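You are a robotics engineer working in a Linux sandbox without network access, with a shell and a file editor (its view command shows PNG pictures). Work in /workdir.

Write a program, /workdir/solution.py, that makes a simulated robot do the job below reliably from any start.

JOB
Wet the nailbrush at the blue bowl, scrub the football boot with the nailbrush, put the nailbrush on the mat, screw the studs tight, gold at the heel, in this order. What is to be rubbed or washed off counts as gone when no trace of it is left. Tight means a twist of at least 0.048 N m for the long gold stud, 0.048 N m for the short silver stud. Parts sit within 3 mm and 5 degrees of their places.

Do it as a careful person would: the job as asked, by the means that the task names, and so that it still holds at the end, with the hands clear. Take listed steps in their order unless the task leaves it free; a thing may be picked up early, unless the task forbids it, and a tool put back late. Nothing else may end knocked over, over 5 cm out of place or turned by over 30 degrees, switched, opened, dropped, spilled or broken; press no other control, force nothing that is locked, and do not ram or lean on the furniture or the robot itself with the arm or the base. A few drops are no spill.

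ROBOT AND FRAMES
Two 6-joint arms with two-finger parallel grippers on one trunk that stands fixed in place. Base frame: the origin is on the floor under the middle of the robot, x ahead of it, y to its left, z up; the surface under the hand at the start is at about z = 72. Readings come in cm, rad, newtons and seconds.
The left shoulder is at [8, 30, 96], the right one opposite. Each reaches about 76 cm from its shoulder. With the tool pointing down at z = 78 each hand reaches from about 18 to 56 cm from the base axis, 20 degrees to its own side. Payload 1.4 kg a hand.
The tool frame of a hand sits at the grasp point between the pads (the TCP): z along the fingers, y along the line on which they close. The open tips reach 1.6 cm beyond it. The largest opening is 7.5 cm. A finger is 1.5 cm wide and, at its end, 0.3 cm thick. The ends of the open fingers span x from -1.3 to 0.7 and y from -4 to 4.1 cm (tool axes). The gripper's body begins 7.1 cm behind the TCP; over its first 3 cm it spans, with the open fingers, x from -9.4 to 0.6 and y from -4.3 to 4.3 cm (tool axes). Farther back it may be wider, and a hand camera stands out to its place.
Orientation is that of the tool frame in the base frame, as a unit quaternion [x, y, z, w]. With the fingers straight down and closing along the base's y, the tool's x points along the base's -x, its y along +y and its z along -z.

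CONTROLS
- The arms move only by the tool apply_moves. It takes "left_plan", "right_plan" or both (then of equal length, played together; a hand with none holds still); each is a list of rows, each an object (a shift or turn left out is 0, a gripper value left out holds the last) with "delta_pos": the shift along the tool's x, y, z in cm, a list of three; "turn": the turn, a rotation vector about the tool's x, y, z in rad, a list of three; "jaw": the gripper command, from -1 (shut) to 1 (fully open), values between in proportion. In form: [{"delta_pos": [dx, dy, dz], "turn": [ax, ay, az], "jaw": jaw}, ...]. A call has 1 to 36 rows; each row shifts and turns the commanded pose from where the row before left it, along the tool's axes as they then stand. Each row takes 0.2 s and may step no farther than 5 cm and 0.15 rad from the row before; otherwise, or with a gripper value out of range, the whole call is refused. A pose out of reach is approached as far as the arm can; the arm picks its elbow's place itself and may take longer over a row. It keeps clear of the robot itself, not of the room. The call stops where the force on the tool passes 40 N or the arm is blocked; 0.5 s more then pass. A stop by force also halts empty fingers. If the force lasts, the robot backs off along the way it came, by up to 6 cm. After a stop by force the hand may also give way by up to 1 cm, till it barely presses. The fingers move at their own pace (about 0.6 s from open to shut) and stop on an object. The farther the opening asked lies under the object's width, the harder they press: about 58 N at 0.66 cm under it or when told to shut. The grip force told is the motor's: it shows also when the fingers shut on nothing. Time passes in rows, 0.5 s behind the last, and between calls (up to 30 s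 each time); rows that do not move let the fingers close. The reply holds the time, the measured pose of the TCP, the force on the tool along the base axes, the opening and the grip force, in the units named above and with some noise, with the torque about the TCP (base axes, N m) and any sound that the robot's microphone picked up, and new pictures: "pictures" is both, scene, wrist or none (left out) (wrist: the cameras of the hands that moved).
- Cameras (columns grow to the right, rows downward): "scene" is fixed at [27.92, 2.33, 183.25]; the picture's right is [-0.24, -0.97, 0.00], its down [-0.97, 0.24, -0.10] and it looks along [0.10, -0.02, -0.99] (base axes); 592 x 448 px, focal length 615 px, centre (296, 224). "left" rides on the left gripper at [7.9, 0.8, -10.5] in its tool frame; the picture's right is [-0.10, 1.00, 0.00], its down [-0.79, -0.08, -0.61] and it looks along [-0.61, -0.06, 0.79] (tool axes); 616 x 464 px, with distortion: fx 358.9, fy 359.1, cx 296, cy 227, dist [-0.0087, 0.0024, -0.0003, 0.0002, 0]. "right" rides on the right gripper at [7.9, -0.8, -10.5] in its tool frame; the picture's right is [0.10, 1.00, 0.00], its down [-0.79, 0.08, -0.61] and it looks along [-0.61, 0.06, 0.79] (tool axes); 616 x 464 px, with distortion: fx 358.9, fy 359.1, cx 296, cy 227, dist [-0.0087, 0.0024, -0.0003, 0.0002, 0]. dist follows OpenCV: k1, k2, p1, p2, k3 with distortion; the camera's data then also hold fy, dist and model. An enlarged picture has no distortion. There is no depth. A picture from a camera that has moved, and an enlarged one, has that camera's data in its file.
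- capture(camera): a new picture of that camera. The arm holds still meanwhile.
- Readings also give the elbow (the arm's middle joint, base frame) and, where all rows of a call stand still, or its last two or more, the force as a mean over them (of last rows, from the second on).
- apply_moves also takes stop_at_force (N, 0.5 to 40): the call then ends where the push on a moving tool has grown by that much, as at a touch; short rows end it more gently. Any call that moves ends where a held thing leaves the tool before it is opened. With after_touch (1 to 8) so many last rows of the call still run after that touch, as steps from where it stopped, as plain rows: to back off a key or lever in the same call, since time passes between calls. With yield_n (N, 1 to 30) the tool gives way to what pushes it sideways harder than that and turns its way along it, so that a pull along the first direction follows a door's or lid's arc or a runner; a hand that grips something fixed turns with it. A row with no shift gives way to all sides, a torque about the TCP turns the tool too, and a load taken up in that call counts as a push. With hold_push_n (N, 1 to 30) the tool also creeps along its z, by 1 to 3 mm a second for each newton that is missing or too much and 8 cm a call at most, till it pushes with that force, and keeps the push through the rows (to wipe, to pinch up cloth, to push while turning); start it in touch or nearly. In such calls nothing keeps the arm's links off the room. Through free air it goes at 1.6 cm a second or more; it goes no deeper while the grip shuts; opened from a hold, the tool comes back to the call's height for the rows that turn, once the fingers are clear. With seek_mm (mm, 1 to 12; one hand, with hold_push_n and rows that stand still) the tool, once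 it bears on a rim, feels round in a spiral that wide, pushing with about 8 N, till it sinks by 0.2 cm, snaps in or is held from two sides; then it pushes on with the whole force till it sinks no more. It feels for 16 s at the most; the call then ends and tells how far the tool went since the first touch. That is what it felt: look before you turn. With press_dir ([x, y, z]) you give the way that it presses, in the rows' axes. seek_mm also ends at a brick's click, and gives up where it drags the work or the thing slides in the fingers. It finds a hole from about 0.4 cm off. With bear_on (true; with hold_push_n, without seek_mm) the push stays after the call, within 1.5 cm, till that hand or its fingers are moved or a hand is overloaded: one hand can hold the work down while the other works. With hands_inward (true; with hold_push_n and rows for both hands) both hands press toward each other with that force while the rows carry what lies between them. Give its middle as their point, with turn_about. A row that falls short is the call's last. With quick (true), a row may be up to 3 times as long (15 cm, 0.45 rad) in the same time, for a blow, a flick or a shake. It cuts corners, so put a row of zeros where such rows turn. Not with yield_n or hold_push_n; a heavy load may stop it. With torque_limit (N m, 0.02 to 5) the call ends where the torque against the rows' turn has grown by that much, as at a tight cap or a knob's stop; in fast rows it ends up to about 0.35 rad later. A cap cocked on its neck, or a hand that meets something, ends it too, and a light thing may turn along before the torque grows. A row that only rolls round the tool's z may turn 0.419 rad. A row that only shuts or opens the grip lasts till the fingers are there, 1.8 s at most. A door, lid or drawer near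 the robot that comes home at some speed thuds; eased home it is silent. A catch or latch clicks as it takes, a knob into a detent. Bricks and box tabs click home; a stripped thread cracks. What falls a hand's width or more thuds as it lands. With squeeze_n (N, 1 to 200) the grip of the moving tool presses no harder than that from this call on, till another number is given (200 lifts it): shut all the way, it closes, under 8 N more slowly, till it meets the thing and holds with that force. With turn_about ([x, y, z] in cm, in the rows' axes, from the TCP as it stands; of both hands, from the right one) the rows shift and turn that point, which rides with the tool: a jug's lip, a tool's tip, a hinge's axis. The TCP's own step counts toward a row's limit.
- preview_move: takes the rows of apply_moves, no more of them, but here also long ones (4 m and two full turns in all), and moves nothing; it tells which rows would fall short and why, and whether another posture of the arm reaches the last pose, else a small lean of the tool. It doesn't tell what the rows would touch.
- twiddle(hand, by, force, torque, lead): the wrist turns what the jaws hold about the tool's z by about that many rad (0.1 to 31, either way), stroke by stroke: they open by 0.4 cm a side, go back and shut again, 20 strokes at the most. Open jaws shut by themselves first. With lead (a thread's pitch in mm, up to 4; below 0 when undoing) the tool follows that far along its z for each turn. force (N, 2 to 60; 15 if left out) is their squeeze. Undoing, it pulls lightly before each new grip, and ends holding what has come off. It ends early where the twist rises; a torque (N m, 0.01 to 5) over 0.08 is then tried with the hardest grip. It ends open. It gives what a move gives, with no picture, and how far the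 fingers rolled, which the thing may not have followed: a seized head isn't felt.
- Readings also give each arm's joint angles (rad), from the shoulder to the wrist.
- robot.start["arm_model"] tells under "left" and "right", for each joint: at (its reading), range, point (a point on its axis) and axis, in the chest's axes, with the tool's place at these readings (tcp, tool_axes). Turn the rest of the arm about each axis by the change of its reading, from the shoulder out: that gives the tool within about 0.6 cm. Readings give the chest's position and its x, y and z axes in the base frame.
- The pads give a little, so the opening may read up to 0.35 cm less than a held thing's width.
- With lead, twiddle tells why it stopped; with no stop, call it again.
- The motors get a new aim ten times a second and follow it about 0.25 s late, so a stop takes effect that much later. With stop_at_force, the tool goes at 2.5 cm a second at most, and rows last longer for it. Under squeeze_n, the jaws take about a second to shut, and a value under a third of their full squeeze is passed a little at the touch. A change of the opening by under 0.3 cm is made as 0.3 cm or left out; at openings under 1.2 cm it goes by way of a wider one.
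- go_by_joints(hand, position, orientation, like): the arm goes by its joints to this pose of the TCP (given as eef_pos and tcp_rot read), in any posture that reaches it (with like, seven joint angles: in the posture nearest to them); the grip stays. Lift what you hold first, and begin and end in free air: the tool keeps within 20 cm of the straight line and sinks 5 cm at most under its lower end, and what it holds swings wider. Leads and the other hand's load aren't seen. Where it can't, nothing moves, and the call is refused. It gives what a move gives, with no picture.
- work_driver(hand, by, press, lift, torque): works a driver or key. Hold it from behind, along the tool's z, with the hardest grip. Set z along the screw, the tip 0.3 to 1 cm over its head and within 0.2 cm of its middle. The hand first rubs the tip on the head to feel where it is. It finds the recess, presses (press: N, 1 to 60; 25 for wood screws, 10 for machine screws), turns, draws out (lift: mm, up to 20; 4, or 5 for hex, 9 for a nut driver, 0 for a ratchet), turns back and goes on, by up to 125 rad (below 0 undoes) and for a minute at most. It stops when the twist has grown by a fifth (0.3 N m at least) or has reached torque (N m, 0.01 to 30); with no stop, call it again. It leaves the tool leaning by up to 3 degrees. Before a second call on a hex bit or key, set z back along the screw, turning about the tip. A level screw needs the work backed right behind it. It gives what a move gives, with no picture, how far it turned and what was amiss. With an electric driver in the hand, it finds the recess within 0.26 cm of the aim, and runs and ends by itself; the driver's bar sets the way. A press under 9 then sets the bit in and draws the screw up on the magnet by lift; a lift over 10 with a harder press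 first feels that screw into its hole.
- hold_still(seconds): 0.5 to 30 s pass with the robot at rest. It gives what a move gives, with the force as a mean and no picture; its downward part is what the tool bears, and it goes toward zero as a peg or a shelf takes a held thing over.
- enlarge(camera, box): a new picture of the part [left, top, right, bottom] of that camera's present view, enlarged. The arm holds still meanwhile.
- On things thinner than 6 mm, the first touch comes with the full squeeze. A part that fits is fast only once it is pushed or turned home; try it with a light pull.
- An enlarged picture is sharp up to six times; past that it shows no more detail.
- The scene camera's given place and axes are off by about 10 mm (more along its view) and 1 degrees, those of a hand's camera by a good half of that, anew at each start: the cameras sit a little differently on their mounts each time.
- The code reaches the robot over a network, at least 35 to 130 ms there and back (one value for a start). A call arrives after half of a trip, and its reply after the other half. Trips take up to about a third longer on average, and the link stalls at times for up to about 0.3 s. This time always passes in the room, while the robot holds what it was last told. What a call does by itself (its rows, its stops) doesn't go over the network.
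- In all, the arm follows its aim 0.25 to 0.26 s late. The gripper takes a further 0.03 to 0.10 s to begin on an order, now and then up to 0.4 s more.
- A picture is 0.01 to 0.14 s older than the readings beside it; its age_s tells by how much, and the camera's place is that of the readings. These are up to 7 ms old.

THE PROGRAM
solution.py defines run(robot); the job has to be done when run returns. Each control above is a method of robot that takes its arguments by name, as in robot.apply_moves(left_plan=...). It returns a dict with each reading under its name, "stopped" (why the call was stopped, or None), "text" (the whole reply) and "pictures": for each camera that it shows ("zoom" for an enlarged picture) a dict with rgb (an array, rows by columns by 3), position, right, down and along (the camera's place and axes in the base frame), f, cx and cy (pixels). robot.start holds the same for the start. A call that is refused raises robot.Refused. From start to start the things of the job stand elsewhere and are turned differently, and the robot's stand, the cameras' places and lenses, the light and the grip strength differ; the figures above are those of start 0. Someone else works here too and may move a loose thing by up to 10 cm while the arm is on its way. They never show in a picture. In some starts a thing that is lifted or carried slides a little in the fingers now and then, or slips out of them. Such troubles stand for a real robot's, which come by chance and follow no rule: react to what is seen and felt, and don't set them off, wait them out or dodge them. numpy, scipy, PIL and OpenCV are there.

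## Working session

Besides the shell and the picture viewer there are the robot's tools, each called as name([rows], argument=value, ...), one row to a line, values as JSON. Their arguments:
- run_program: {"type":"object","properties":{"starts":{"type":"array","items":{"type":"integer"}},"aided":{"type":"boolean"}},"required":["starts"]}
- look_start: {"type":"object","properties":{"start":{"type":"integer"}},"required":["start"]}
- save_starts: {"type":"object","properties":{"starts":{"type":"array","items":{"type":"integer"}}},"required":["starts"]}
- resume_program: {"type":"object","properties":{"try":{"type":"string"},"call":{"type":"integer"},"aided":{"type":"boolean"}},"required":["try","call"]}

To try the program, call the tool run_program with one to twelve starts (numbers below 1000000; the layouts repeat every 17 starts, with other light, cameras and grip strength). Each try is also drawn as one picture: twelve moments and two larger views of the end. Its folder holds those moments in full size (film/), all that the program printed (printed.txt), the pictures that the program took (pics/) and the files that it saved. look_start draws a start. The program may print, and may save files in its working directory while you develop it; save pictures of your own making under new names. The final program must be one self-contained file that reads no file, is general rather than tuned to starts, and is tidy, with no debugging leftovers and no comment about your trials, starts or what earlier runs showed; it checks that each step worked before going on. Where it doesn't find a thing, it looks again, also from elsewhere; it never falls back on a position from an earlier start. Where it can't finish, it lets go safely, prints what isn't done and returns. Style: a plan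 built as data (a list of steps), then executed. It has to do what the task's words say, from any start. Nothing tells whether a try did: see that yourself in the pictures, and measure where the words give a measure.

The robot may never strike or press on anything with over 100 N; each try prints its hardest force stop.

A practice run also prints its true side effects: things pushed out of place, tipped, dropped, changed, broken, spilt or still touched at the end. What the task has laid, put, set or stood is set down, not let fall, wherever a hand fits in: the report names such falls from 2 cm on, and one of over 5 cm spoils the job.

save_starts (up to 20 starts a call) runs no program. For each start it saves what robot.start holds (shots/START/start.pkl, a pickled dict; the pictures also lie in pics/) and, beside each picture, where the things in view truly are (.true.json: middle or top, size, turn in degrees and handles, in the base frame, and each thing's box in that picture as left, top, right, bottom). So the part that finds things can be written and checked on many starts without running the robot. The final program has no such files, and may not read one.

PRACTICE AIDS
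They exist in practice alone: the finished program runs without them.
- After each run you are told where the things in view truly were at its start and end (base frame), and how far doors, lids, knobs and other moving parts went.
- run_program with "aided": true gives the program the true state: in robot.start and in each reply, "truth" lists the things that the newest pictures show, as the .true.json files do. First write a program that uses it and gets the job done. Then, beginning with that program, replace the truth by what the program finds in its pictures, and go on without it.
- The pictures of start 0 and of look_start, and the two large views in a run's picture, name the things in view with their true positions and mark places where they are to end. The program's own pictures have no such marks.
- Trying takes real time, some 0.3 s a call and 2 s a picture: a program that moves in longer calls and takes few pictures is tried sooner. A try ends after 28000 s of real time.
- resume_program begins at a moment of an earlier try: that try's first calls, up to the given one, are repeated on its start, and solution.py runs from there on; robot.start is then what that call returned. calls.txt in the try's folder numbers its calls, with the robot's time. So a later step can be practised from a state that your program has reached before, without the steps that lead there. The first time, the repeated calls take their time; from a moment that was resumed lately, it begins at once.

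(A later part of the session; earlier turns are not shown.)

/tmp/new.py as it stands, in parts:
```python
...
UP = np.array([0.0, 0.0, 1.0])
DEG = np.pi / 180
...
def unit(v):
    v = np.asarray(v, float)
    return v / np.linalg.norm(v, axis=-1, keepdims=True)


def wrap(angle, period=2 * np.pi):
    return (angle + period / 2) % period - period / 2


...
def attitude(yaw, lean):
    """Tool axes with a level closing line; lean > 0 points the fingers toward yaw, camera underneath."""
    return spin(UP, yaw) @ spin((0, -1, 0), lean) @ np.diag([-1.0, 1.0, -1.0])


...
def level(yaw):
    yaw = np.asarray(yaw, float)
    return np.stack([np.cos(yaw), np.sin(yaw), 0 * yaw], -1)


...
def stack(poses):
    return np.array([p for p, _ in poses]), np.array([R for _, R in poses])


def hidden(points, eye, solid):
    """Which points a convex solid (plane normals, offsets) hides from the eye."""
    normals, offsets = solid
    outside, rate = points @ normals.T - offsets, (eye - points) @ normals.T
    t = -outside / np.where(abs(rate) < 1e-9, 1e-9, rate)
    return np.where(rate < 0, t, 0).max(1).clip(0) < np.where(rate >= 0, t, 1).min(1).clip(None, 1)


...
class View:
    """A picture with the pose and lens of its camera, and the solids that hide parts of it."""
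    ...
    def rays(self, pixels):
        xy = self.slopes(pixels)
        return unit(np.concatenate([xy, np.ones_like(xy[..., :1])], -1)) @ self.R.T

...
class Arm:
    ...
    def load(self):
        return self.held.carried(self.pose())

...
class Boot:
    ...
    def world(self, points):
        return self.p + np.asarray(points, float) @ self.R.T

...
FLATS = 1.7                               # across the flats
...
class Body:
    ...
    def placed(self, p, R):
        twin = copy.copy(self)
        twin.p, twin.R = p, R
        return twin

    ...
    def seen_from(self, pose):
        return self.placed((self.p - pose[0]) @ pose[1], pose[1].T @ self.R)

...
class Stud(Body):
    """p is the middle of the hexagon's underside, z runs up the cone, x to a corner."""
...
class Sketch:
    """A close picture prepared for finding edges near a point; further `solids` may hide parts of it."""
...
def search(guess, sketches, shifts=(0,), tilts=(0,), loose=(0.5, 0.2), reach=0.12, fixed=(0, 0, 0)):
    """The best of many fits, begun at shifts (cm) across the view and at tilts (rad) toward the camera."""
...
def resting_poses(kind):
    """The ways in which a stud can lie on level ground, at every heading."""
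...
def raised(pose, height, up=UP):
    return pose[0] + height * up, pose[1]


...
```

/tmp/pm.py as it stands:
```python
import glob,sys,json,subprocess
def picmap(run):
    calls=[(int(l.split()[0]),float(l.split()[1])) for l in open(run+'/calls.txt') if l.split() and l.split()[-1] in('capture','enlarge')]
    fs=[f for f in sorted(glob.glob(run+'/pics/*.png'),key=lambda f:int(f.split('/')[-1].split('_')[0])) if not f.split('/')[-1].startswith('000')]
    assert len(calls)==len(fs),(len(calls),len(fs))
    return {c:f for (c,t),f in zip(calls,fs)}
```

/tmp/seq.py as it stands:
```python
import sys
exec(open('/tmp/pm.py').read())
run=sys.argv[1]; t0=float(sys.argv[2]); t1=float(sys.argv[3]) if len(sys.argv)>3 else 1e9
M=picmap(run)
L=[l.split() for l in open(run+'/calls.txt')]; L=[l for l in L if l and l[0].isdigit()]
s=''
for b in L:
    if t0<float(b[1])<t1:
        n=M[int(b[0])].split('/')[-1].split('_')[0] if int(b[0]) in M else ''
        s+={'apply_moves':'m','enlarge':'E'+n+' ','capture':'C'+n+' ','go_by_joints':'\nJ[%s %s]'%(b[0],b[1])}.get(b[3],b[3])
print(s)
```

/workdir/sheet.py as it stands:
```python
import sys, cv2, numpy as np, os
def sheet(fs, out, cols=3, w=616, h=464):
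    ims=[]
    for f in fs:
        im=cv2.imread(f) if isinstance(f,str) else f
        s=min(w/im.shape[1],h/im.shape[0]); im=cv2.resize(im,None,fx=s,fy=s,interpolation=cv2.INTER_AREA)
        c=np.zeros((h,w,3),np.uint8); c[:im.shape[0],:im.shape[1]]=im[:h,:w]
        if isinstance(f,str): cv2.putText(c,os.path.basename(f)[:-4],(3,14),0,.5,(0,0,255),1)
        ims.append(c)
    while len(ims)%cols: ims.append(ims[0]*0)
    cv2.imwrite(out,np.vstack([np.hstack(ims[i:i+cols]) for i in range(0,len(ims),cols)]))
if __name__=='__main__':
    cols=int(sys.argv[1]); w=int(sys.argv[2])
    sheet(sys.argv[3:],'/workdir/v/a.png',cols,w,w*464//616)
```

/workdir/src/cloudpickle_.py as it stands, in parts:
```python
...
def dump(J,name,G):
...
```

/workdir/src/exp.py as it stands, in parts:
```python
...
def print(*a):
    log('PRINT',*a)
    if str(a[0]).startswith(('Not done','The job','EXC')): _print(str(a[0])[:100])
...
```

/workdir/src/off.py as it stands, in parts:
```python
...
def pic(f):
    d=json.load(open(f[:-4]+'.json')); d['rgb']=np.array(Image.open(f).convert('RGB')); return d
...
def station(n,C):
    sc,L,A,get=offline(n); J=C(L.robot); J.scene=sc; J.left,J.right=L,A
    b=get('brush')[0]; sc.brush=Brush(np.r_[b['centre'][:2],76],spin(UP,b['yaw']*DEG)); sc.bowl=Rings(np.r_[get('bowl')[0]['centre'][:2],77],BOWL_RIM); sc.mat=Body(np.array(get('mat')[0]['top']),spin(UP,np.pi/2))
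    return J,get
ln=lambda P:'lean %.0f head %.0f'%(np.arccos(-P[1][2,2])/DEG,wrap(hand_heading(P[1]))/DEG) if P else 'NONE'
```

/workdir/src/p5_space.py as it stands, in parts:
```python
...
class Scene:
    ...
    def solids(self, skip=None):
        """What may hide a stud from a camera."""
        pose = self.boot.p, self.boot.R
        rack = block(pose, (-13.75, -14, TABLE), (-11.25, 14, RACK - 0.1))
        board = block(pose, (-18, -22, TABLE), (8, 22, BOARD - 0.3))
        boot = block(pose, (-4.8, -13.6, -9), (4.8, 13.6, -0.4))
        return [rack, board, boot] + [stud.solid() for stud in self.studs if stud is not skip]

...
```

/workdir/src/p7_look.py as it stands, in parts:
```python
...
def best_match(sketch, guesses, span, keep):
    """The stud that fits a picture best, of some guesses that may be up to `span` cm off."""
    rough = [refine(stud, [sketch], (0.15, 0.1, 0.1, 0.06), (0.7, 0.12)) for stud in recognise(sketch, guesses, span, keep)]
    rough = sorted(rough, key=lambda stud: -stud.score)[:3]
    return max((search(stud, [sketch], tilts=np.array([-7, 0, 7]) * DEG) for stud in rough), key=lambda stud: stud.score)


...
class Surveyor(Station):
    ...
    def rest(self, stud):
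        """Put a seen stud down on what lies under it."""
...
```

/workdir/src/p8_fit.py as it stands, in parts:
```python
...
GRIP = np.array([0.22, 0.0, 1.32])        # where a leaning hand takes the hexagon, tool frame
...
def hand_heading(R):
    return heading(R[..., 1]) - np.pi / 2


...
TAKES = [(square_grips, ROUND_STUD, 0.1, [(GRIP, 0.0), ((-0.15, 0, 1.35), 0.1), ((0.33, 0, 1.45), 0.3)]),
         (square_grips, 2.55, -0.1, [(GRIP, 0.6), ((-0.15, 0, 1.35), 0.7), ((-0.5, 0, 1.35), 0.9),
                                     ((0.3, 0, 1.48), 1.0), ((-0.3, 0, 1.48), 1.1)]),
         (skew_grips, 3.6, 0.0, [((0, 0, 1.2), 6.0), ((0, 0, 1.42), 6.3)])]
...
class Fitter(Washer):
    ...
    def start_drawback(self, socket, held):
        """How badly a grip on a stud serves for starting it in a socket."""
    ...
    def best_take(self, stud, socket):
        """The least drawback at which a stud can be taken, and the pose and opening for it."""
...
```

View /workdir/runs/042_start190/film.png

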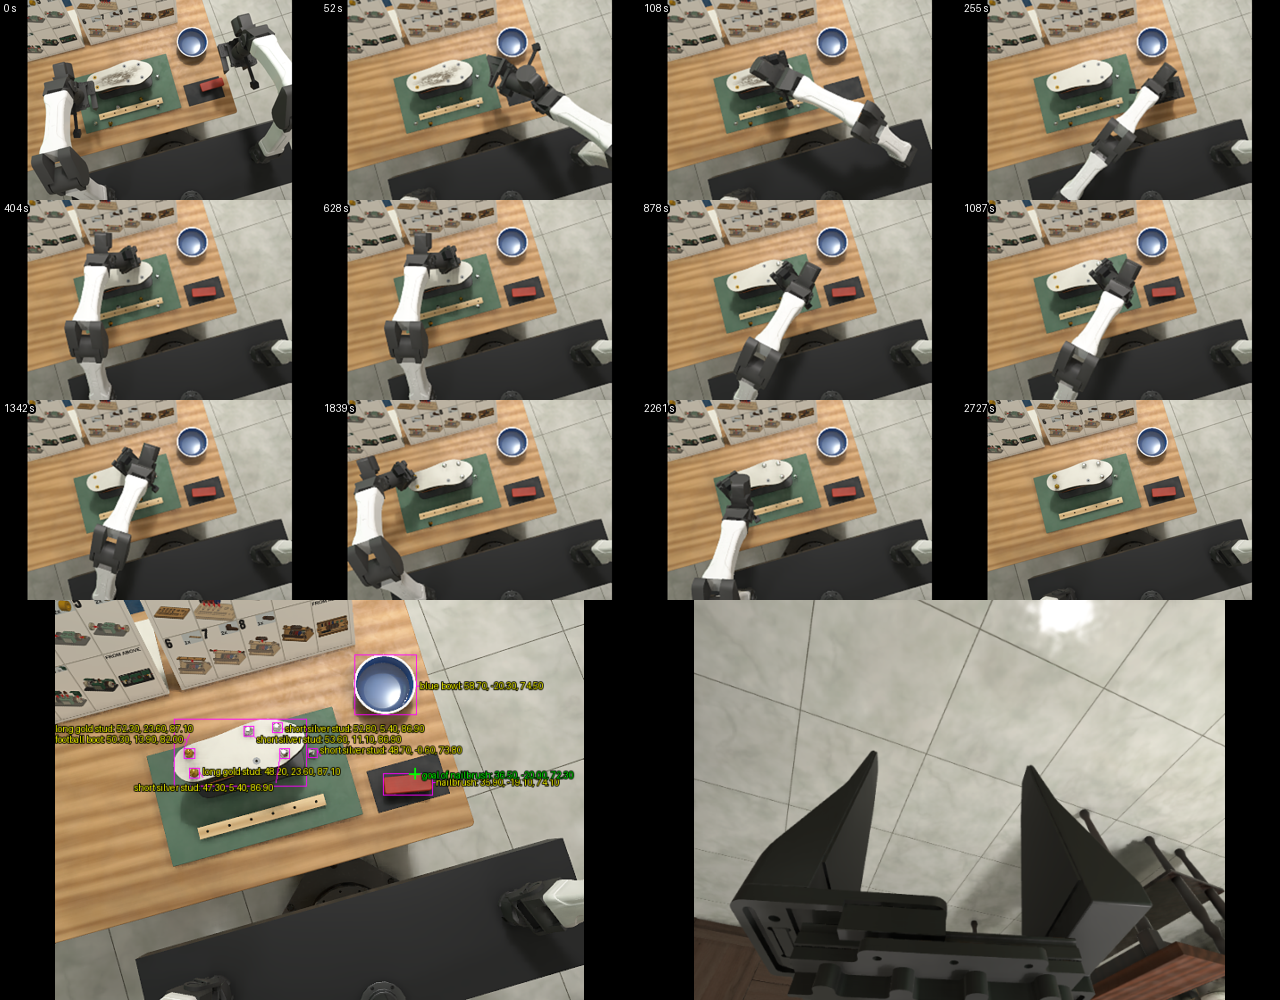

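```bash
cd /workdir; P=runs/042_start190/pics; python3 sheet.py 4 400 $P/873_* $P/876_*.png $P/877_*.png $P/878_*.png $P/880_*.png $P/882_*.png $P/883_*.png $P/885_*.png $P/890_*.png $P/908_*.png $P/925_*.png $P/942_*.png $P/960_*.png 2>&1 | tail -1; ls $P | grep "^87\|^88" | tr '\n' ' '; python3 /tmp/seq.py runs/042_start190 2500
```

```text
AttributeError: 'NoneType' object has no attribute 'shape'
873_zoom.json 873_zoom.png 876_left.json 876_left.png 877_zoom.json 877_zoom.png 878_zoom.json 878_zoom.png 880_zoom.json 880_zoom.png 882_left.json 882_left.png 883_zoom.json 883_zoom.png 885_zoom.json 885_zoom.png mmmmmmmm
J[1274 2517.1]m
J[1276 2521.0]E1346 mmmE1350 mmmmmmm
J[1289 2546.4]mE1360 mmC1363 mC1365 E1366 mE1368 mm
J[1302 2576.0]mE1373 mmC1376 mC1378 E1379 mE1381 mm
J[1315 2606.1]mE1386 mmC1389 mC1391 E1392 mE1394 mm
J[1328 2635.2]mE1399 mmC1403 mC1405 E1406 mE1408 mm
J[1341 2664.5]mE1413 mmC1416 mC1418 E1419 mE1421 mm
J[1354 2694.4]mE1426 mmmC1430 mmC1433 mC1435 m
```

```bash
cd /workdir; P=runs/042_start190/pics; python3 sheet.py 4 400 $P/873_zoom.png $P/882_left.png $P/883_zoom.png $P/885_zoom.png $P/890_zoom.png $P/908_zoom.png $P/925_zoom.png $P/942_zoom.png $P/960_zoom.png $P/1360_zoom.png $P/1373_zoom.png $P/1426_zoom.png
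```

```text
(no output)
```

View /workdir/v/a.png

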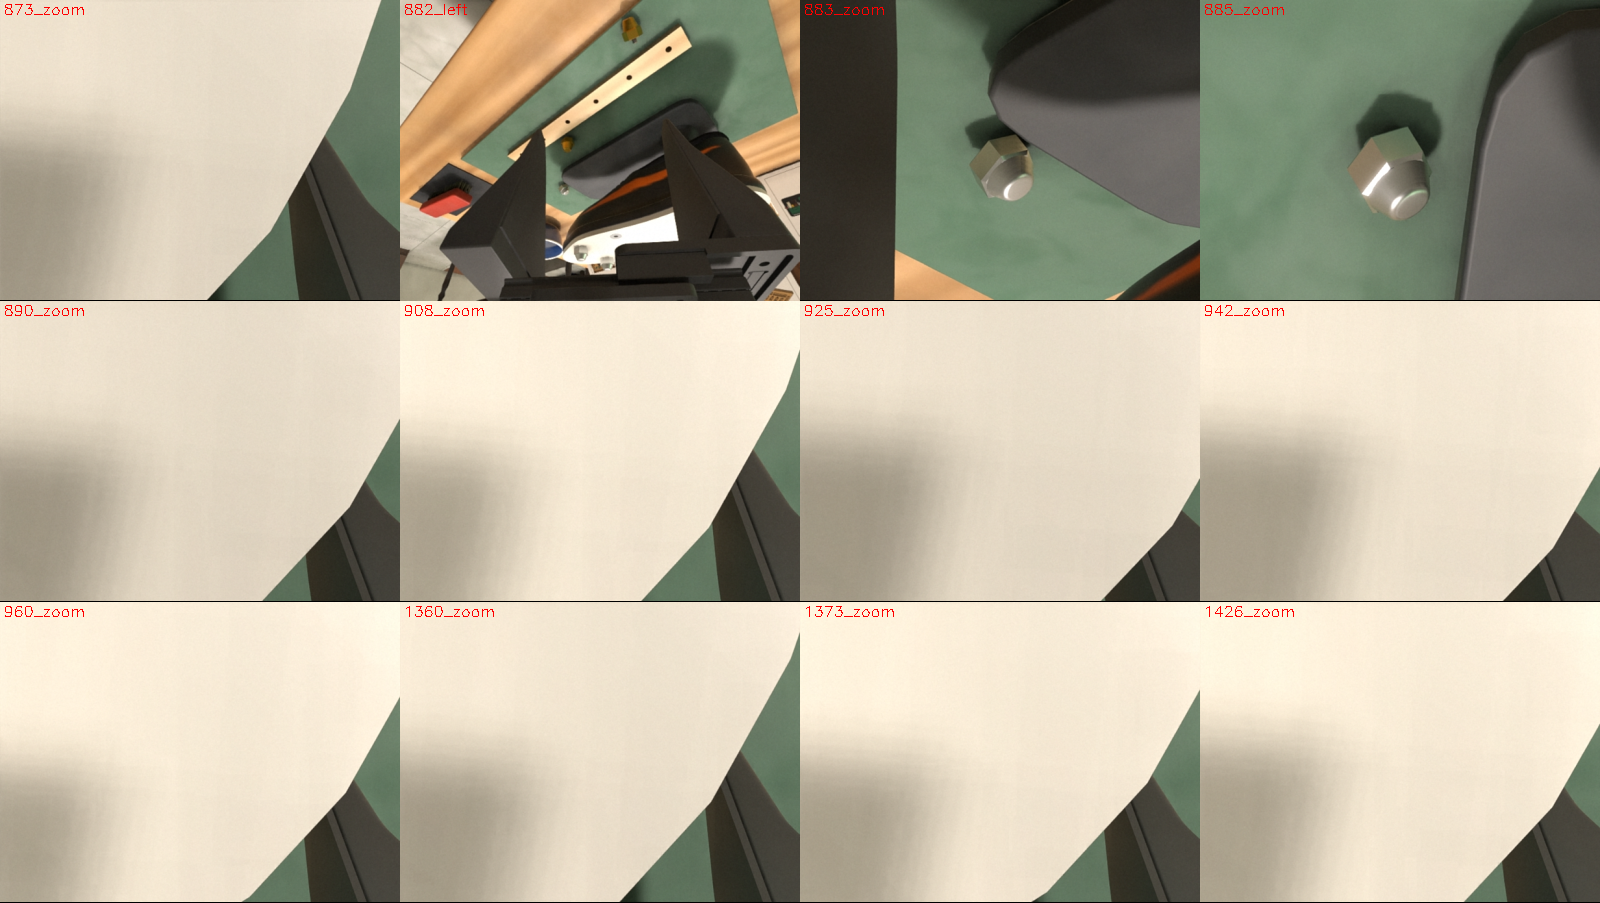

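```bash
cd /tmp; cat > /tmp/b190.py <<'EOF'
exec(open('/workdir/src/off.py').read())
import builtins; print=builtins.print
np.set_printoptions(precision=2,suppress=True,linewidth=160)
J,get=station(3,Worker); L=J.left; sc=J.scene; sc.searched=True
v=View(pic('/workdir/runs/042_start190/pics/885_zoom.png'))
mid=v.p+v.rays(np.array([[290.,262]]))[0]*1; ray=unit(mid-v.p); place=v.p+ray*(73.7-v.p[2])/ray[2]
sk=Sketch(v,place); s=best_match(sk,[g.placed(g.p-g.middle+place,g.R) for g in resting_poses('silver')],1.0,12)
print(s.score,s.middle,s.tilt/DEG,s.axis)
s.p=s.p-s.middle+sc.boot.world([-1.6,-14.6,-12.6]); J.rest(s)
sc.studs=[Stud('silver',sc.boot.sockets[i]+0.07*UP,np.eye(3)) for i in (4,5,2)]+[s]
pickle.dump((s.p,s.R),open('/tmp/s190.pkl','wb'))
arm=L
for grips,opening,gap,points in TAKES:
    poses,drawbacks=zip(*grips(s,points)); places,axes=stack(poses)
    room=np.min([sc.room(arm,[raised(p,up) for p in poses],w,(s,)) for up,w in ((0,opening),(1.2,opening),(2.6,opening),(0,FLATS))],0)
    print(grips.__name__,opening,(room>gap).sum())
    rows=[]
    for i in np.nonzero(room>gap)[0]:
        bl=[np.mean([np.any([hidden((places[i]+h*UP+axes[i]@arm.mount[0])[None],s.middle+up*UP,so) for so in sc.solids(s)],0) for up in (-0.3,0.1,0.5)]) for h in (0,2.6)]
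        rows.append((round(hand_heading(axes[i])/DEG),round(np.arctan2(axes[i][:,2]@level(hand_heading(axes[i])),-axes[i][2,2])/DEG),round(room[i],2),*np.round(bl,1),round(drawbacks[i],1),round(J.start_drawback(3,s.seen_from(poses[i])),1)))
    seen=set()
    for r in rows:
        if r[:2] not in seen: seen.add(r[:2]); print('   ',*r)
for k in range(14):
    d,g,o=J.best_take(s,3); J.tried.append(g); print(round(d,1),o,ln(g))
EOF
python3 /tmp/b190.py
```

```text
0.2985588055875433 [48.9  -0.81 73.94] 35.04466694204713 [0.26 0.51 0.82]
square_grips 3.1 0
square_grips 2.55 0
skew_grips 3.6 5
    -135 -35 0.06 0.0 0.0 7.0 6.9
    -135 -30 0.04 0.0 0.0 7.0 6.8
    -135 -25 0.03 0.0 0.0 7.0 6.8
    -135 -20 0.02 1.0 1.0 7.0 6.7
    -135 -15 0.01 1.0 1.0 7.0 6.6
16.0 3.6 lean 35 head -135
16.6 3.6 lean 35 head -135
17.2 3.6 lean 35 head -135
17.8 3.6 lean 35 head -135
18.4 3.6 lean 35 head -135
19.0 3.6 lean 35 head -135
19.6 3.6 lean 35 head -135
20.2 3.6 lean 35 head -135
20.8 3.6 lean 35 head -135
21.4 3.6 lean 35 head -135
22.0 3.6 lean 35 head -135
22.6 3.6 lean 35 head -135
23.2 3.6 lean 35 head -135
23.8 3.6 lean 35 head -135
```

```bash
cd /workdir; python3 /tmp/seq.py runs/042_start200 2250; echo; python3 /tmp/seq.py runs/042_start199 1950 2400
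```

```text
mmmmmmmmmmmmmE1206 mmmmmmmmmm
J[1150 2310.7]m
J[1152 2314.6]E1221 mmmE1225 mmmmmmm
J[1165 2336.8]mE1235 mmmmmmmE1243 mmmmE1248 mmmmE1253 mmE1256 mmmE1260 m
J[1194 2372.6]mE1264 E1265 mmmE1269 mmmmmE1275 mmmE1279 mmmm
J[1216 2401.9]E1285 mmmE1289 mmmmmE1295 mmmmmmmmmmmmmmmmmmmmE1317 mmmmmmmmmmE1328 mmmmmmmmmmE1339 mmmmmmmmmmmmmmmmmmmmE1361 mmmmmmmmmmmmmmmmmmmmE1382 mmmmmmmmmmmmmmmmmm
J[1331 2690.3]m
J[1333 2692.5]E1405 mmmE1409 mmmm
J[1343 2705.3]m
J[1345 2707.5]E1417 mmmE1421 mmmmmE1427 mmmmmmmmmm
J[1367 2744.5]m
J[1369 2746.6]E1441 mmmE1445 mmmmmE1451 mmmmm
J[1386 2770.7]m
J[1388 2772.8]E1460 mmmE1464 mmmmm
J[1399 2788.7]m
J[1401 2791.0]E1473 mmmE1477 mmmmm
J[1412 2807.6]m
J[1414 2809.8]E1486 mmmE1490 mmmmm
J[1425 2826.1]m
J[1427 2828.3]E1499 mmmE1504 mmmmm
J[1438 2844.7]m
J[1440 2846.8]E1513 mmmE1517 mmmmm
J[1451 2863.2]m
J[1453 2865.4]E1526 mmmE1530 mmmmm
J[1464 2881.6]m
J[1466 2883.8]E1539 mmmE1543 mmmmmmmC1551 mmC1554 mC1556 m

mmmmmmmmmmmmmmmmmmm
J[999 1995.7]m
J[1001 1997.8]E1068 mmmE1072 mmmmmmm
J[1014 2019.4]mE1082 mmmmmE1088 mmE1091 mmmE1095 m
J[1031 2040.6]mE1099 E1100 mmmm
J[1039 2047.2]E1106 m
J[1042 2049.8]mE1110 E1111 E1112 mmmE1116 mmmmmE1122 mmmmmE1128 mmmE1132 mmmm
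J[1071 2087.1]E1138 mmmE1142 mmmmmmmmmmmmmmmmmmmm
J[1097 2142.7]m
J[1099 2144.9]E1167 mmmE1171 mmmmmE1177 mmmmmmmmmmmmmmmmmmmmE1199 mmmmmmmmmm
J[1142 2236.8]m
J[1144 2239.0]E1213 mmmE1217 mmmmmE1223 mmmmmmmmmmmmmmmmmmmm
J[1176 2303.7]m
J[1178 2305.9]E1247 mmmE1251 mmmmmE1257 mmmmmmmmmm
J[1200 2340.9]m
J[1202 2343.3]E1272 mmmE1276 mmmmmE1282 mmmmmmmmmmmmmm
```

```bash
cd /tmp; cat > /tmp/c190.py <<'EOF'
exec(open('/workdir/src/off.py').read())
import builtins; print=builtins.print
np.set_printoptions(precision=2,suppress=True,linewidth=160)
J,get=station(3,Worker); L=J.left; sc=J.scene
def hp(run,k):
    v=View(pic('/workdir/runs/%s/pics/%d_zoom.png'%(run,k))); d=json.load(open('/workdir/runs/%s/pics/%d_zoom.json'%(run,k)))
    R=v.R@L.mount[1].T; p=v.p-R@L.mount[0]; return p,R,v.p
for k in (873,890,908,925,1360,1426):
    p,R,c=hp('042_start190',k); print(k,p,'cam',c,'head %.0f lean %.0f'%(wrap(hand_heading(R))/DEG,np.arctan2(R[:,2]@level(hand_heading(R)),-R[2,2])/DEG),'R',R[:,1])
for k in (1088,1091,1095,1099,1100,1106,1110,1111,1112,1116,1122):
    p,R,c=hp('042_start199',k); print(k,p+R@GRIP,'head %.0f lean %.0f'%(wrap(hand_heading(R))/DEG,np.arctan2(R[:,2]@level(hand_heading(R)),-R[2,2])/DEG))
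EOF
python3 /tmp/c190.py; cd /workdir; P=runs/042_start199/pics; Q=runs/042_start200/pics; python3 sheet.py 4 400 $P/{1091,1095,1099,1100,1106,1110,1112,1116}_zoom.png $Q/{1451,1464,1477,1543}_zoom.png
```

```text
873 [48.   -0.46 77.15] cam [50.28  1.5  90.02] head -132 lean -24 R [ 0.74 -0.67  0.03]
890 [47.81 -0.26 77.19] cam [50.02  1.71 90.07] head -133 lean -24 R [ 0.74 -0.68  0.03]
908 [47.99 -0.44 77.31] cam [50.18  1.56 90.19] head -133 lean -24 R [ 0.74 -0.68  0.03]
925 [47.73 -0.16 77.02] cam [49.96  1.76 89.9 ] head -133 lean -24 R [ 0.74 -0.68  0.03]
1360 [47.76 -0.44 77.2 ] cam [50.04  1.51 90.07] head -133 lean -24 R [ 0.73 -0.68  0.03]
1426 [47.73 -0.26 77.15] cam [49.97  1.72 90.02] head -133 lean -24 R [ 0.73 -0.68  0.03]
1088 [45.09 34.33 74.01] head 51 lean 47
1091 [45.02 34.39 74.  ] head 50 lean 47
1095 [45.06 34.39 76.97] head 50 lean 47
1099 [56.84 28.51 91.54] head 59 lean 49
1100 [56.84 28.51 91.54] head 59 lean 49
1106 [57.14 28.78 90.86] head 60 lean 50
1110 [57.1  28.67 91.74] head 60 lean 50
1111 [57.1  28.67 91.74] head 60 lean 50
1112 [57.1  28.67 91.74] head 60 lean 50
1116 [57.12 28.51 87.81] head 60 lean 49
1122 [56.83 28.43 88.04] head 58 lean 49
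```

View /workdir/v/a.png

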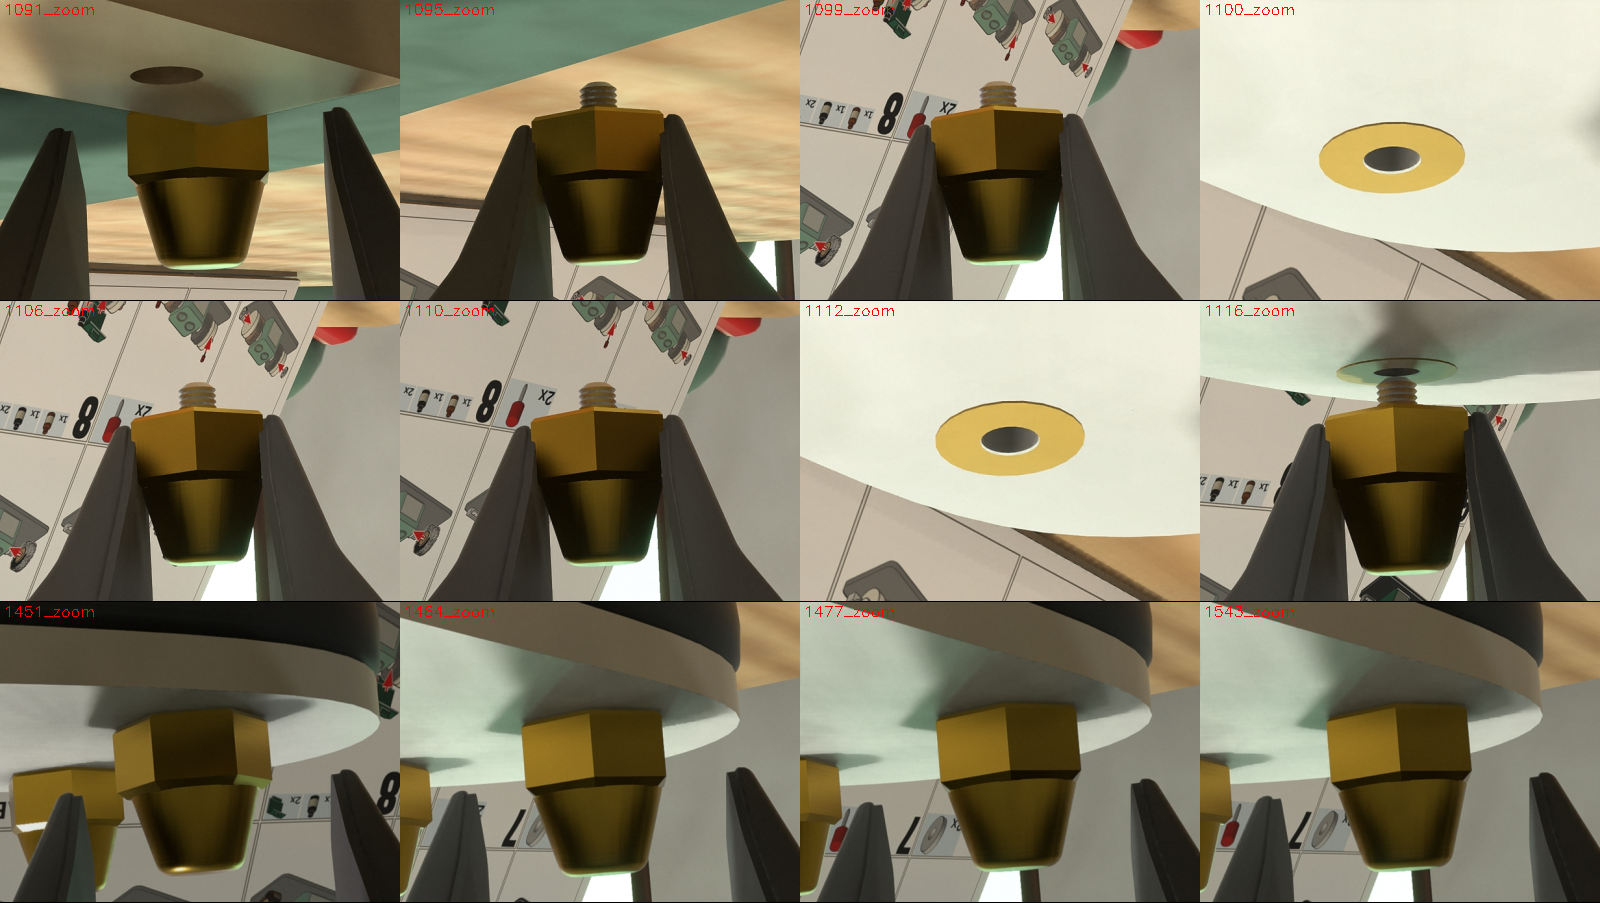

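```bash
cd /tmp; cat > /tmp/d190.py <<'EOF'
exec(open('/workdir/src/off.py').read())
import builtins; print=builtins.print
np.set_printoptions(precision=2,suppress=True,linewidth=160)
J,get=station(3,Worker); L=J.left; sc=J.scene; sc.searched=True; arm=L
p0,R0=pickle.load(open('/tmp/s190.pkl','rb'))
G=globals(); G['LEANS']=[attitude(0, lean) for lean in np.arange(-50, 66, 5) * DEG]
for y in (-15.2,-14.6):
  s=Stud('silver',p0,R0); s.p=s.p-s.middle+sc.boot.world([-1.6,y,-12.6]); J.rest(s)
  sc.studs=[Stud('silver',sc.boot.sockets[i]+0.07*UP,np.eye(3)) for i in (4,5,2)]+[s]
  print('== y',y)
  for grips,opening,gap,points in TAKES+[(skew_grips,3.0,-0.3,TAKES[2][3])]:
    poses,drawbacks=zip(*grips(s,points)); places,axes=stack(poses)
    room=np.min([sc.room(arm,[raised(p,up) for p in poses],w,(s,)) for up,w in ((0,opening),(1.2,opening),(2.6,opening),(0,FLATS))],0)
    print(grips.__name__,opening,(room>gap).sum())
    T={}
    for i in np.nonzero(room>-0.45)[0]:
        bl=np.mean([np.any([hidden((places[i]+axes[i]@arm.mount[0])[None],s.middle+up*UP,so) for so in sc.solids(s)],0) for up in (-0.3,0.1,0.5)])
        h=round(wrap(hand_heading(axes[i]))/DEG); l=round(np.arctan2(axes[i][:,2]@level(hand_heading(axes[i])),-axes[i][2,2])/DEG/5)*5
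        T.setdefault(h,{}); T[h][l]=max(T[h].get(l,(-9,0)),(room[i],bl))
    for h in sorted(T): print('   h',h,' '.join('%d:%.1f%s'%(l,r,'B' if b>0.5 else '') for l,(r,b) in sorted(T[h].items())))
EOF
python3 /tmp/d190.py
```

```text
== y -15.2
square_grips 3.1 0
   h -146 -30:-0.3B -25:-0.2B -20:-0.3B
   h 34 55:-0.1
square_grips 2.55 2
   h -146 -30:-0.0B -25:-0.1B -20:-0.1B
   h 34 50:-0.3 55:-0.0
skew_grips 3.6 8
   h -150 -40:-0.2 -35:-0.0 -30:-0.0 -25:-0.0 -20:-0.0 -15:-0.0 -10:-0.1B -5:-0.4B
   h -135 -30:0.0 -25:0.2 -20:0.4B -15:0.4B -10:-0.2B
   h 45 50:-0.2
skew_grips 3.0 23
   h -150 -40:-0.2 -35:0.1 -30:0.1 -25:0.1 -20:0.1 -15:0.1 -10:-0.0B -5:-0.4B
   h -135 -30:0.0 -25:0.2 -20:0.4B -15:0.4B -10:-0.2B
   h 45 50:-0.1
== y -14.6
square_grips 3.1 0
   h -146 -30:-0.4B -20:-0.3B
square_grips 2.55 0
   h -146 -30:-0.3B -20:-0.3B
skew_grips 3.6 5
   h -150 -40:-0.4
   h -135 -35:0.1 -30:0.0 -25:0.0 -20:0.0B -15:0.0B -10:-0.2B
   h 45 55:-0.1
skew_grips 3.0 13
   h -150 -40:-0.3 -35:-0.4 -30:-0.4 -25:-0.4 -20:-0.4 -15:-0.4B
   h -135 -35:0.1 -30:0.1 -25:0.0 -20:0.0B -15:0.0B -10:-0.2B
   h 45 55:-0.1
```

```bash
cd /workdir; P=runs/042_start190/pics; python3 sheet.py 2 800 $P/882_left.png $P/876_left.png $P/1363_left.png $P/1430_*.png 2>/dev/null || python3 sheet.py 2 800 $P/882_left.png $P/876_left.png $P/1363_left.png $P/1365_left.png; grep -n "^BOARD\|^TABLE\|^RACK\|TABLE, BOARD\|BOARD, " src/p3_boot.py | head
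```

```text
8:RACK, BOARD, TABLE = -12.6, -13.5, -14.4
9:RACK_HOLES = np.array([[-12.5, y, RACK] for y in np.arange(-12.5, 13, 5)])
```

View /workdir/v/a.png

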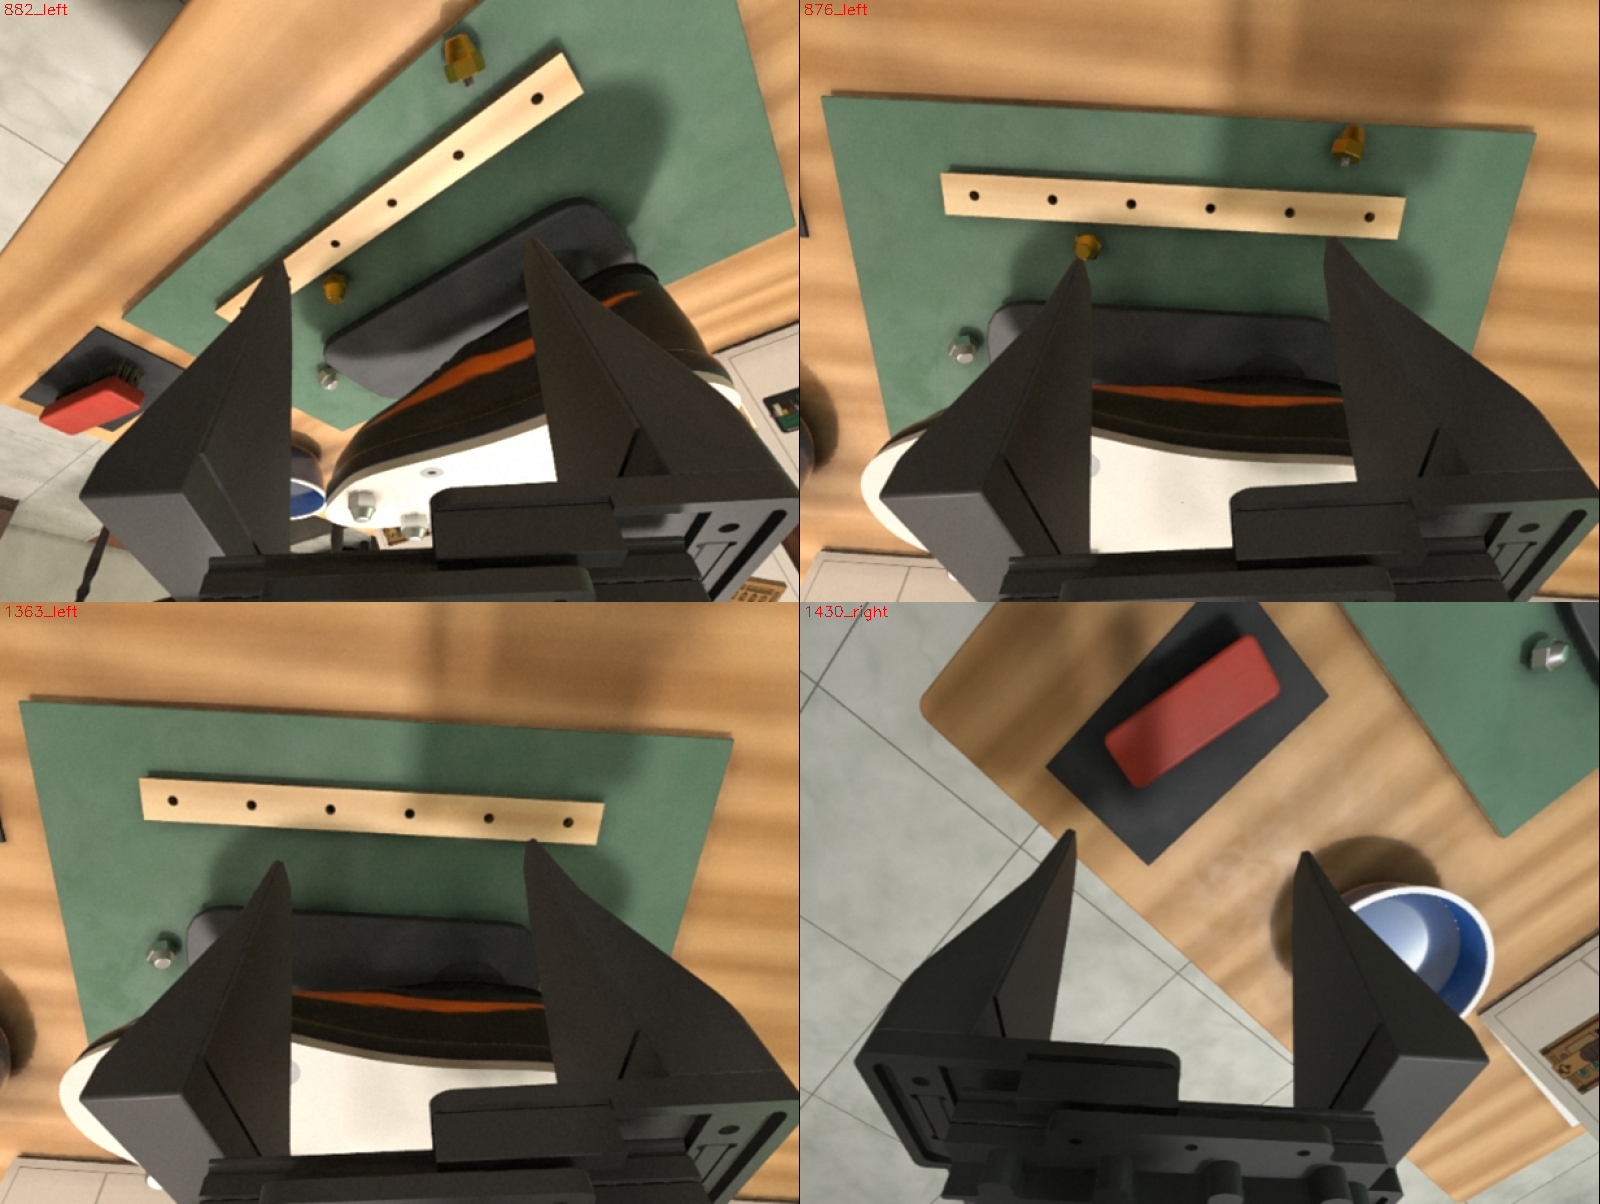

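```bash
cd /workdir; cat > /tmp/acc.py <<'EOF'
import re,glob,numpy as np
np.set_printoptions(precision=2,suppress=True)
V=lambda s:np.array([float(x) for x in s.split()])
E=[];H=[]
for f in sorted(glob.glob('runs/0[34][0-9]_start*/log.txt')):
    L=open(f).read().split('\n'); sur=[]; 
    for i,l in enumerate(L):
        if ' survey' in l: sur=[]; ins=True
        m=re.search(r'exa \d+ (\w) ([\d.]+) mid \[(.*?)\]',l)
        if m and 'take_stud' not in L[i-1]:
            if float(m[2])>0.26: sur.append(V(m[3]))
        elif m and sur:
            # first take: final see before "taken"
            j=i+1; last=None
            while j<len(L) and L[j].startswith('   see'): last=L[j]; j+=1
            if last and L[j].lstrip().startswith('taken'):
                p=V(re.search(r'mid \[(.*?)\]',last)[1]); d=[np.linalg.norm(p-s) for s in sur]; k=int(np.argmin(d))
                if d[k]<2: E.append(p-sur.pop(k))
E=np.array(E); print(len(E),'mean',E.mean(0),'sd',E.std(0)); print('xy pct',np.percentile(np.linalg.norm(E[:,:2],axis=1),[50,75,90,97]),'z',np.percentile(E[:,2],[3,10,50,90,97]))
EOF
python3 /tmp/acc.py; ls -d runs/*start* | awk -F_start '$2%17==3' | tr '\n' ' '; for d in $(ls -d runs/0[23]*start* | awk -F_start '$2%17==3'); do [ -f $d/log.txt ] && grep -A8 "take? s \[ *-1\.[0-9]* *-1[45]" $d/log.txt | tail -12 | cut -c1-150; done
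```

```text
170 mean [ 0.23 -0.1  -0.05] sd [0.21 0.22 0.18]
xy pct [0.3  0.46 0.58 0.81] z [-0.42 -0.25 -0.05  0.17  0.27]
runs/021_start3 runs/022_start37 runs/024_start54 runs/026_start3 runs/028_start105 runs/029_start122 runs/032_start139 runs/033_start156 runs/037_start173 runs/042_start190    RESYNC left aim [0.68 0.95 1.33 0.73 1.9  2.05] q [0.7  0.87 1.29 0.71 1.98 2.02]
   RESYNC left aim [0.68 0.95 1.33 0.73 1.9  2.05] q [0.7  0.87 1.29 0.71 1.98 2.02]
TROUBLE Trouble('the left arm did not get there') ['screw_in:468', 'fetch:331', 'take_stud:267', 'travel:161']
   take? s [ -1.88 -15.05 -12.6 ] t35 9.19 2.55 in [-0.5  -0.    1.35] lean 46 yaw 75
t2060 #1023 take_stud 2.55
   RESYNC left aim [0.68 0.95 1.33 0.73 1.9  2.05] q [0.7  0.87 1.29 0.7  1.98 2.02]
   RESYNC left aim [0.68 0.95 1.33 0.73 1.9  2.05] q [0.7  0.87 1.29 0.7  1.98 2.02]
TROUBLE Trouble('the left arm did not get there') ['screw_in:468', 'fetch:331', 'take_stud:267', 'travel:161']
FAILED screw a silver stud tight in the near middle socket t 2066.2 cpu 71
FROZEN state14.pkl at call 1028
t2066 #1028 locate right mat
t2077 #1031 locate right brush
   see 70 s 0.50 mid [35.25  2.14 73.86] t40 y-132 in [ 0.1  -0.17  1.59] lean 35 | ver stud [35.4, 2.2, 73.8] y48.0 t41
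   see 71 s 0.50 mid [35.25  2.15 73.87] t39 y-132 in [ 0.11 -0.18  1.59] lean 35 | ver stud [35.4, 2.2, 73.8] y48.0 t40
--
   take? s [ -1.39 -15.54 -12.57] t0 3.01 3.1 in [-0.15  0.    1.35] lean 50 yaw 44
t1008 #510 take_stud 3.1
   exa 91 s 0.42 mid [48.16 -1.15 74.23] t0 y14 in [1.28 0.07 2.59] lean 49 | ver stud [48.4, -1.2, 73.9] y-46.0 t0
   see 92 s 0.45 mid [48.34 -1.03 74.21] t1 y14 in [-0.23 -0.19  1.41] lean 52 | ver stud [48.4, -1.2, 73.9] y-46.0 t0
   see 93 s 0.44 mid [48.26 -0.98 74.22] t1 y13 in [-0.12 -0.07  1.38] lean 52 | ver stud [48.4, -1.2, 73.9] y-46.0 t0
   see 94 s 0.44 mid [48.33 -1.1  74.25] t1 y13 in [-0.27 -0.06  1.49] lean 51 | ver stud [48.4, -1.2, 73.9] y-46.0 t0
   see 95 s 0.48 mid [48.29 -0.99 74.2 ] t1 y14 in [-0.07 -0.18  1.17] lean 52 | ver stud [48.4, -1.2, 73.9] y-46.0 t0
   see 96 s 0.45 mid [48.31 -0.95 74.26] t1 y14 in [-0.12  0.01  1.26] lean 52 | ver stud [48.4, -1.2, 73.9] y-46.0 t0
    taken t1042 at [48.25 -1.1  73.98] yaw 45.8 open 1.87 grip 30.9 F [-3.33  5.02  0.57] M [-0.03, -0.05, 0.05]  
   see 68 s 0.45 mid [52.12  5.98 91.5 ] t0 y3 in [0.19 0.01 1.35] lean 46 | ver stud [52.3, 5.3, 91.4] y-118.0 t0
   seat 69 0.41 [52.42  6.07 86.59] [0.14 0.03 0.19]
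--
   take? s [ -1.45 -15.44 -12.57] t0 2.37 3.1 in [-0.15 -0.    1.35] lean 50 yaw 44
t697 #361 take_stud 3.1
   exa 84 s 0.38 mid [48.08 -1.   74.04] t0 y14 in [1.25 0.07 2.39] lean 50 | ver stud [48.4, -1.2, 73.9] y-46.0 t0
   see 85 s 0.45 mid [48.11 -1.04 74.09] t1 y13 in [-0.16 -0.08  1.28] lean 51 | ver stud [48.4, -1.2, 73.9] y-46.0 t0
   see 86 s 0.49 mid [48.15 -0.96 74.08] t0 y14 in [-0.24  0.02  1.5 ] lean 51 | ver stud [48.4, -1.2, 73.9] y-46.0 t0
   see 87 s 0.45 mid [48.17 -0.98 74.08] t0 y13 in [-0.12 -0.04  1.44] lean 50 | ver stud [48.4, -1.2, 73.9] y-46.0 t0
    taken t721 at [47.93 -1.16 73.89] yaw 44.8 open 1.84 grip 34.6 F [ 0.27 -0.85  0.29] M [0.04, 0.02, 0.02]  
   see 88 s 0.46 mid [48.09 -0.73 76.72] t1 y13 in [-0.15 -0.01  1.44] lean 50 | ver stud [48.4, -1.1, 76.6] y-46.0 t1
t723 #385 start_thread 5
   take? s [ -2.99 -15.31 -12.59] t81 16.78 3.6 in [-0.   0.1  1.2] lean -9 yaw 30
t1295 #654 take_stud 3.6
   exa 115 s 0.42 mid [48.05 -1.05 73.99] t0 y14 in [ 0.74 -0.83  3.46] lean 49 | ver stud [48.4, -1.2, 73.9] y-46.0 t0
   take? s [ -1.75 -15.52 -12.57] t0 2.83 3.1 in [-0.15  0.    1.35] lean 50 yaw 44
t1305 #659 take_stud 3.1
   exa 116 s 0.43 mid [48.05 -1.08 74.12] t0 y14 in [1.45 0.07 3.01] lean 50 | ver stud [48.4, -1.2, 73.9] y-46.0 t0
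   see 117 s 0.45 mid [48.05 -1.03 74.09] t1 y13 in [-0.2   0.03  1.55] lean 50 | ver stud [48.4, -1.2, 73.9] y-46.0 t0
   see 118 s 0.44 mid [48.09 -1.   74.09] t2 y14 in [-0.19  0.07  1.44] lean 50 | ver stud [48.4, -1.2, 73.9] y-46.0 t0
   see 119 s 0.43 mid [48.12 -1.02 74.08] t1 y13 in [-0.22 -0.03  1.47] lean 50 | ver stud [48.4, -1.2, 73.9] y-46.0 t0
    taken t1328 at [47.78 -1.3  73.86] yaw 42.7 open 1.82 grip 35.6 F [-0.29  0.58  0.64] M [-0.04, 0.02, 0.03]  
   see 120 s 0.49 mid [48.18 -0.83 76.82] t2 y14 in [-0.25 -0.01  1.43] lean 48 | ver stud [48.4, -1.2, 76.6] y-46.0 t2
t1329 #683 start_thread 3
```

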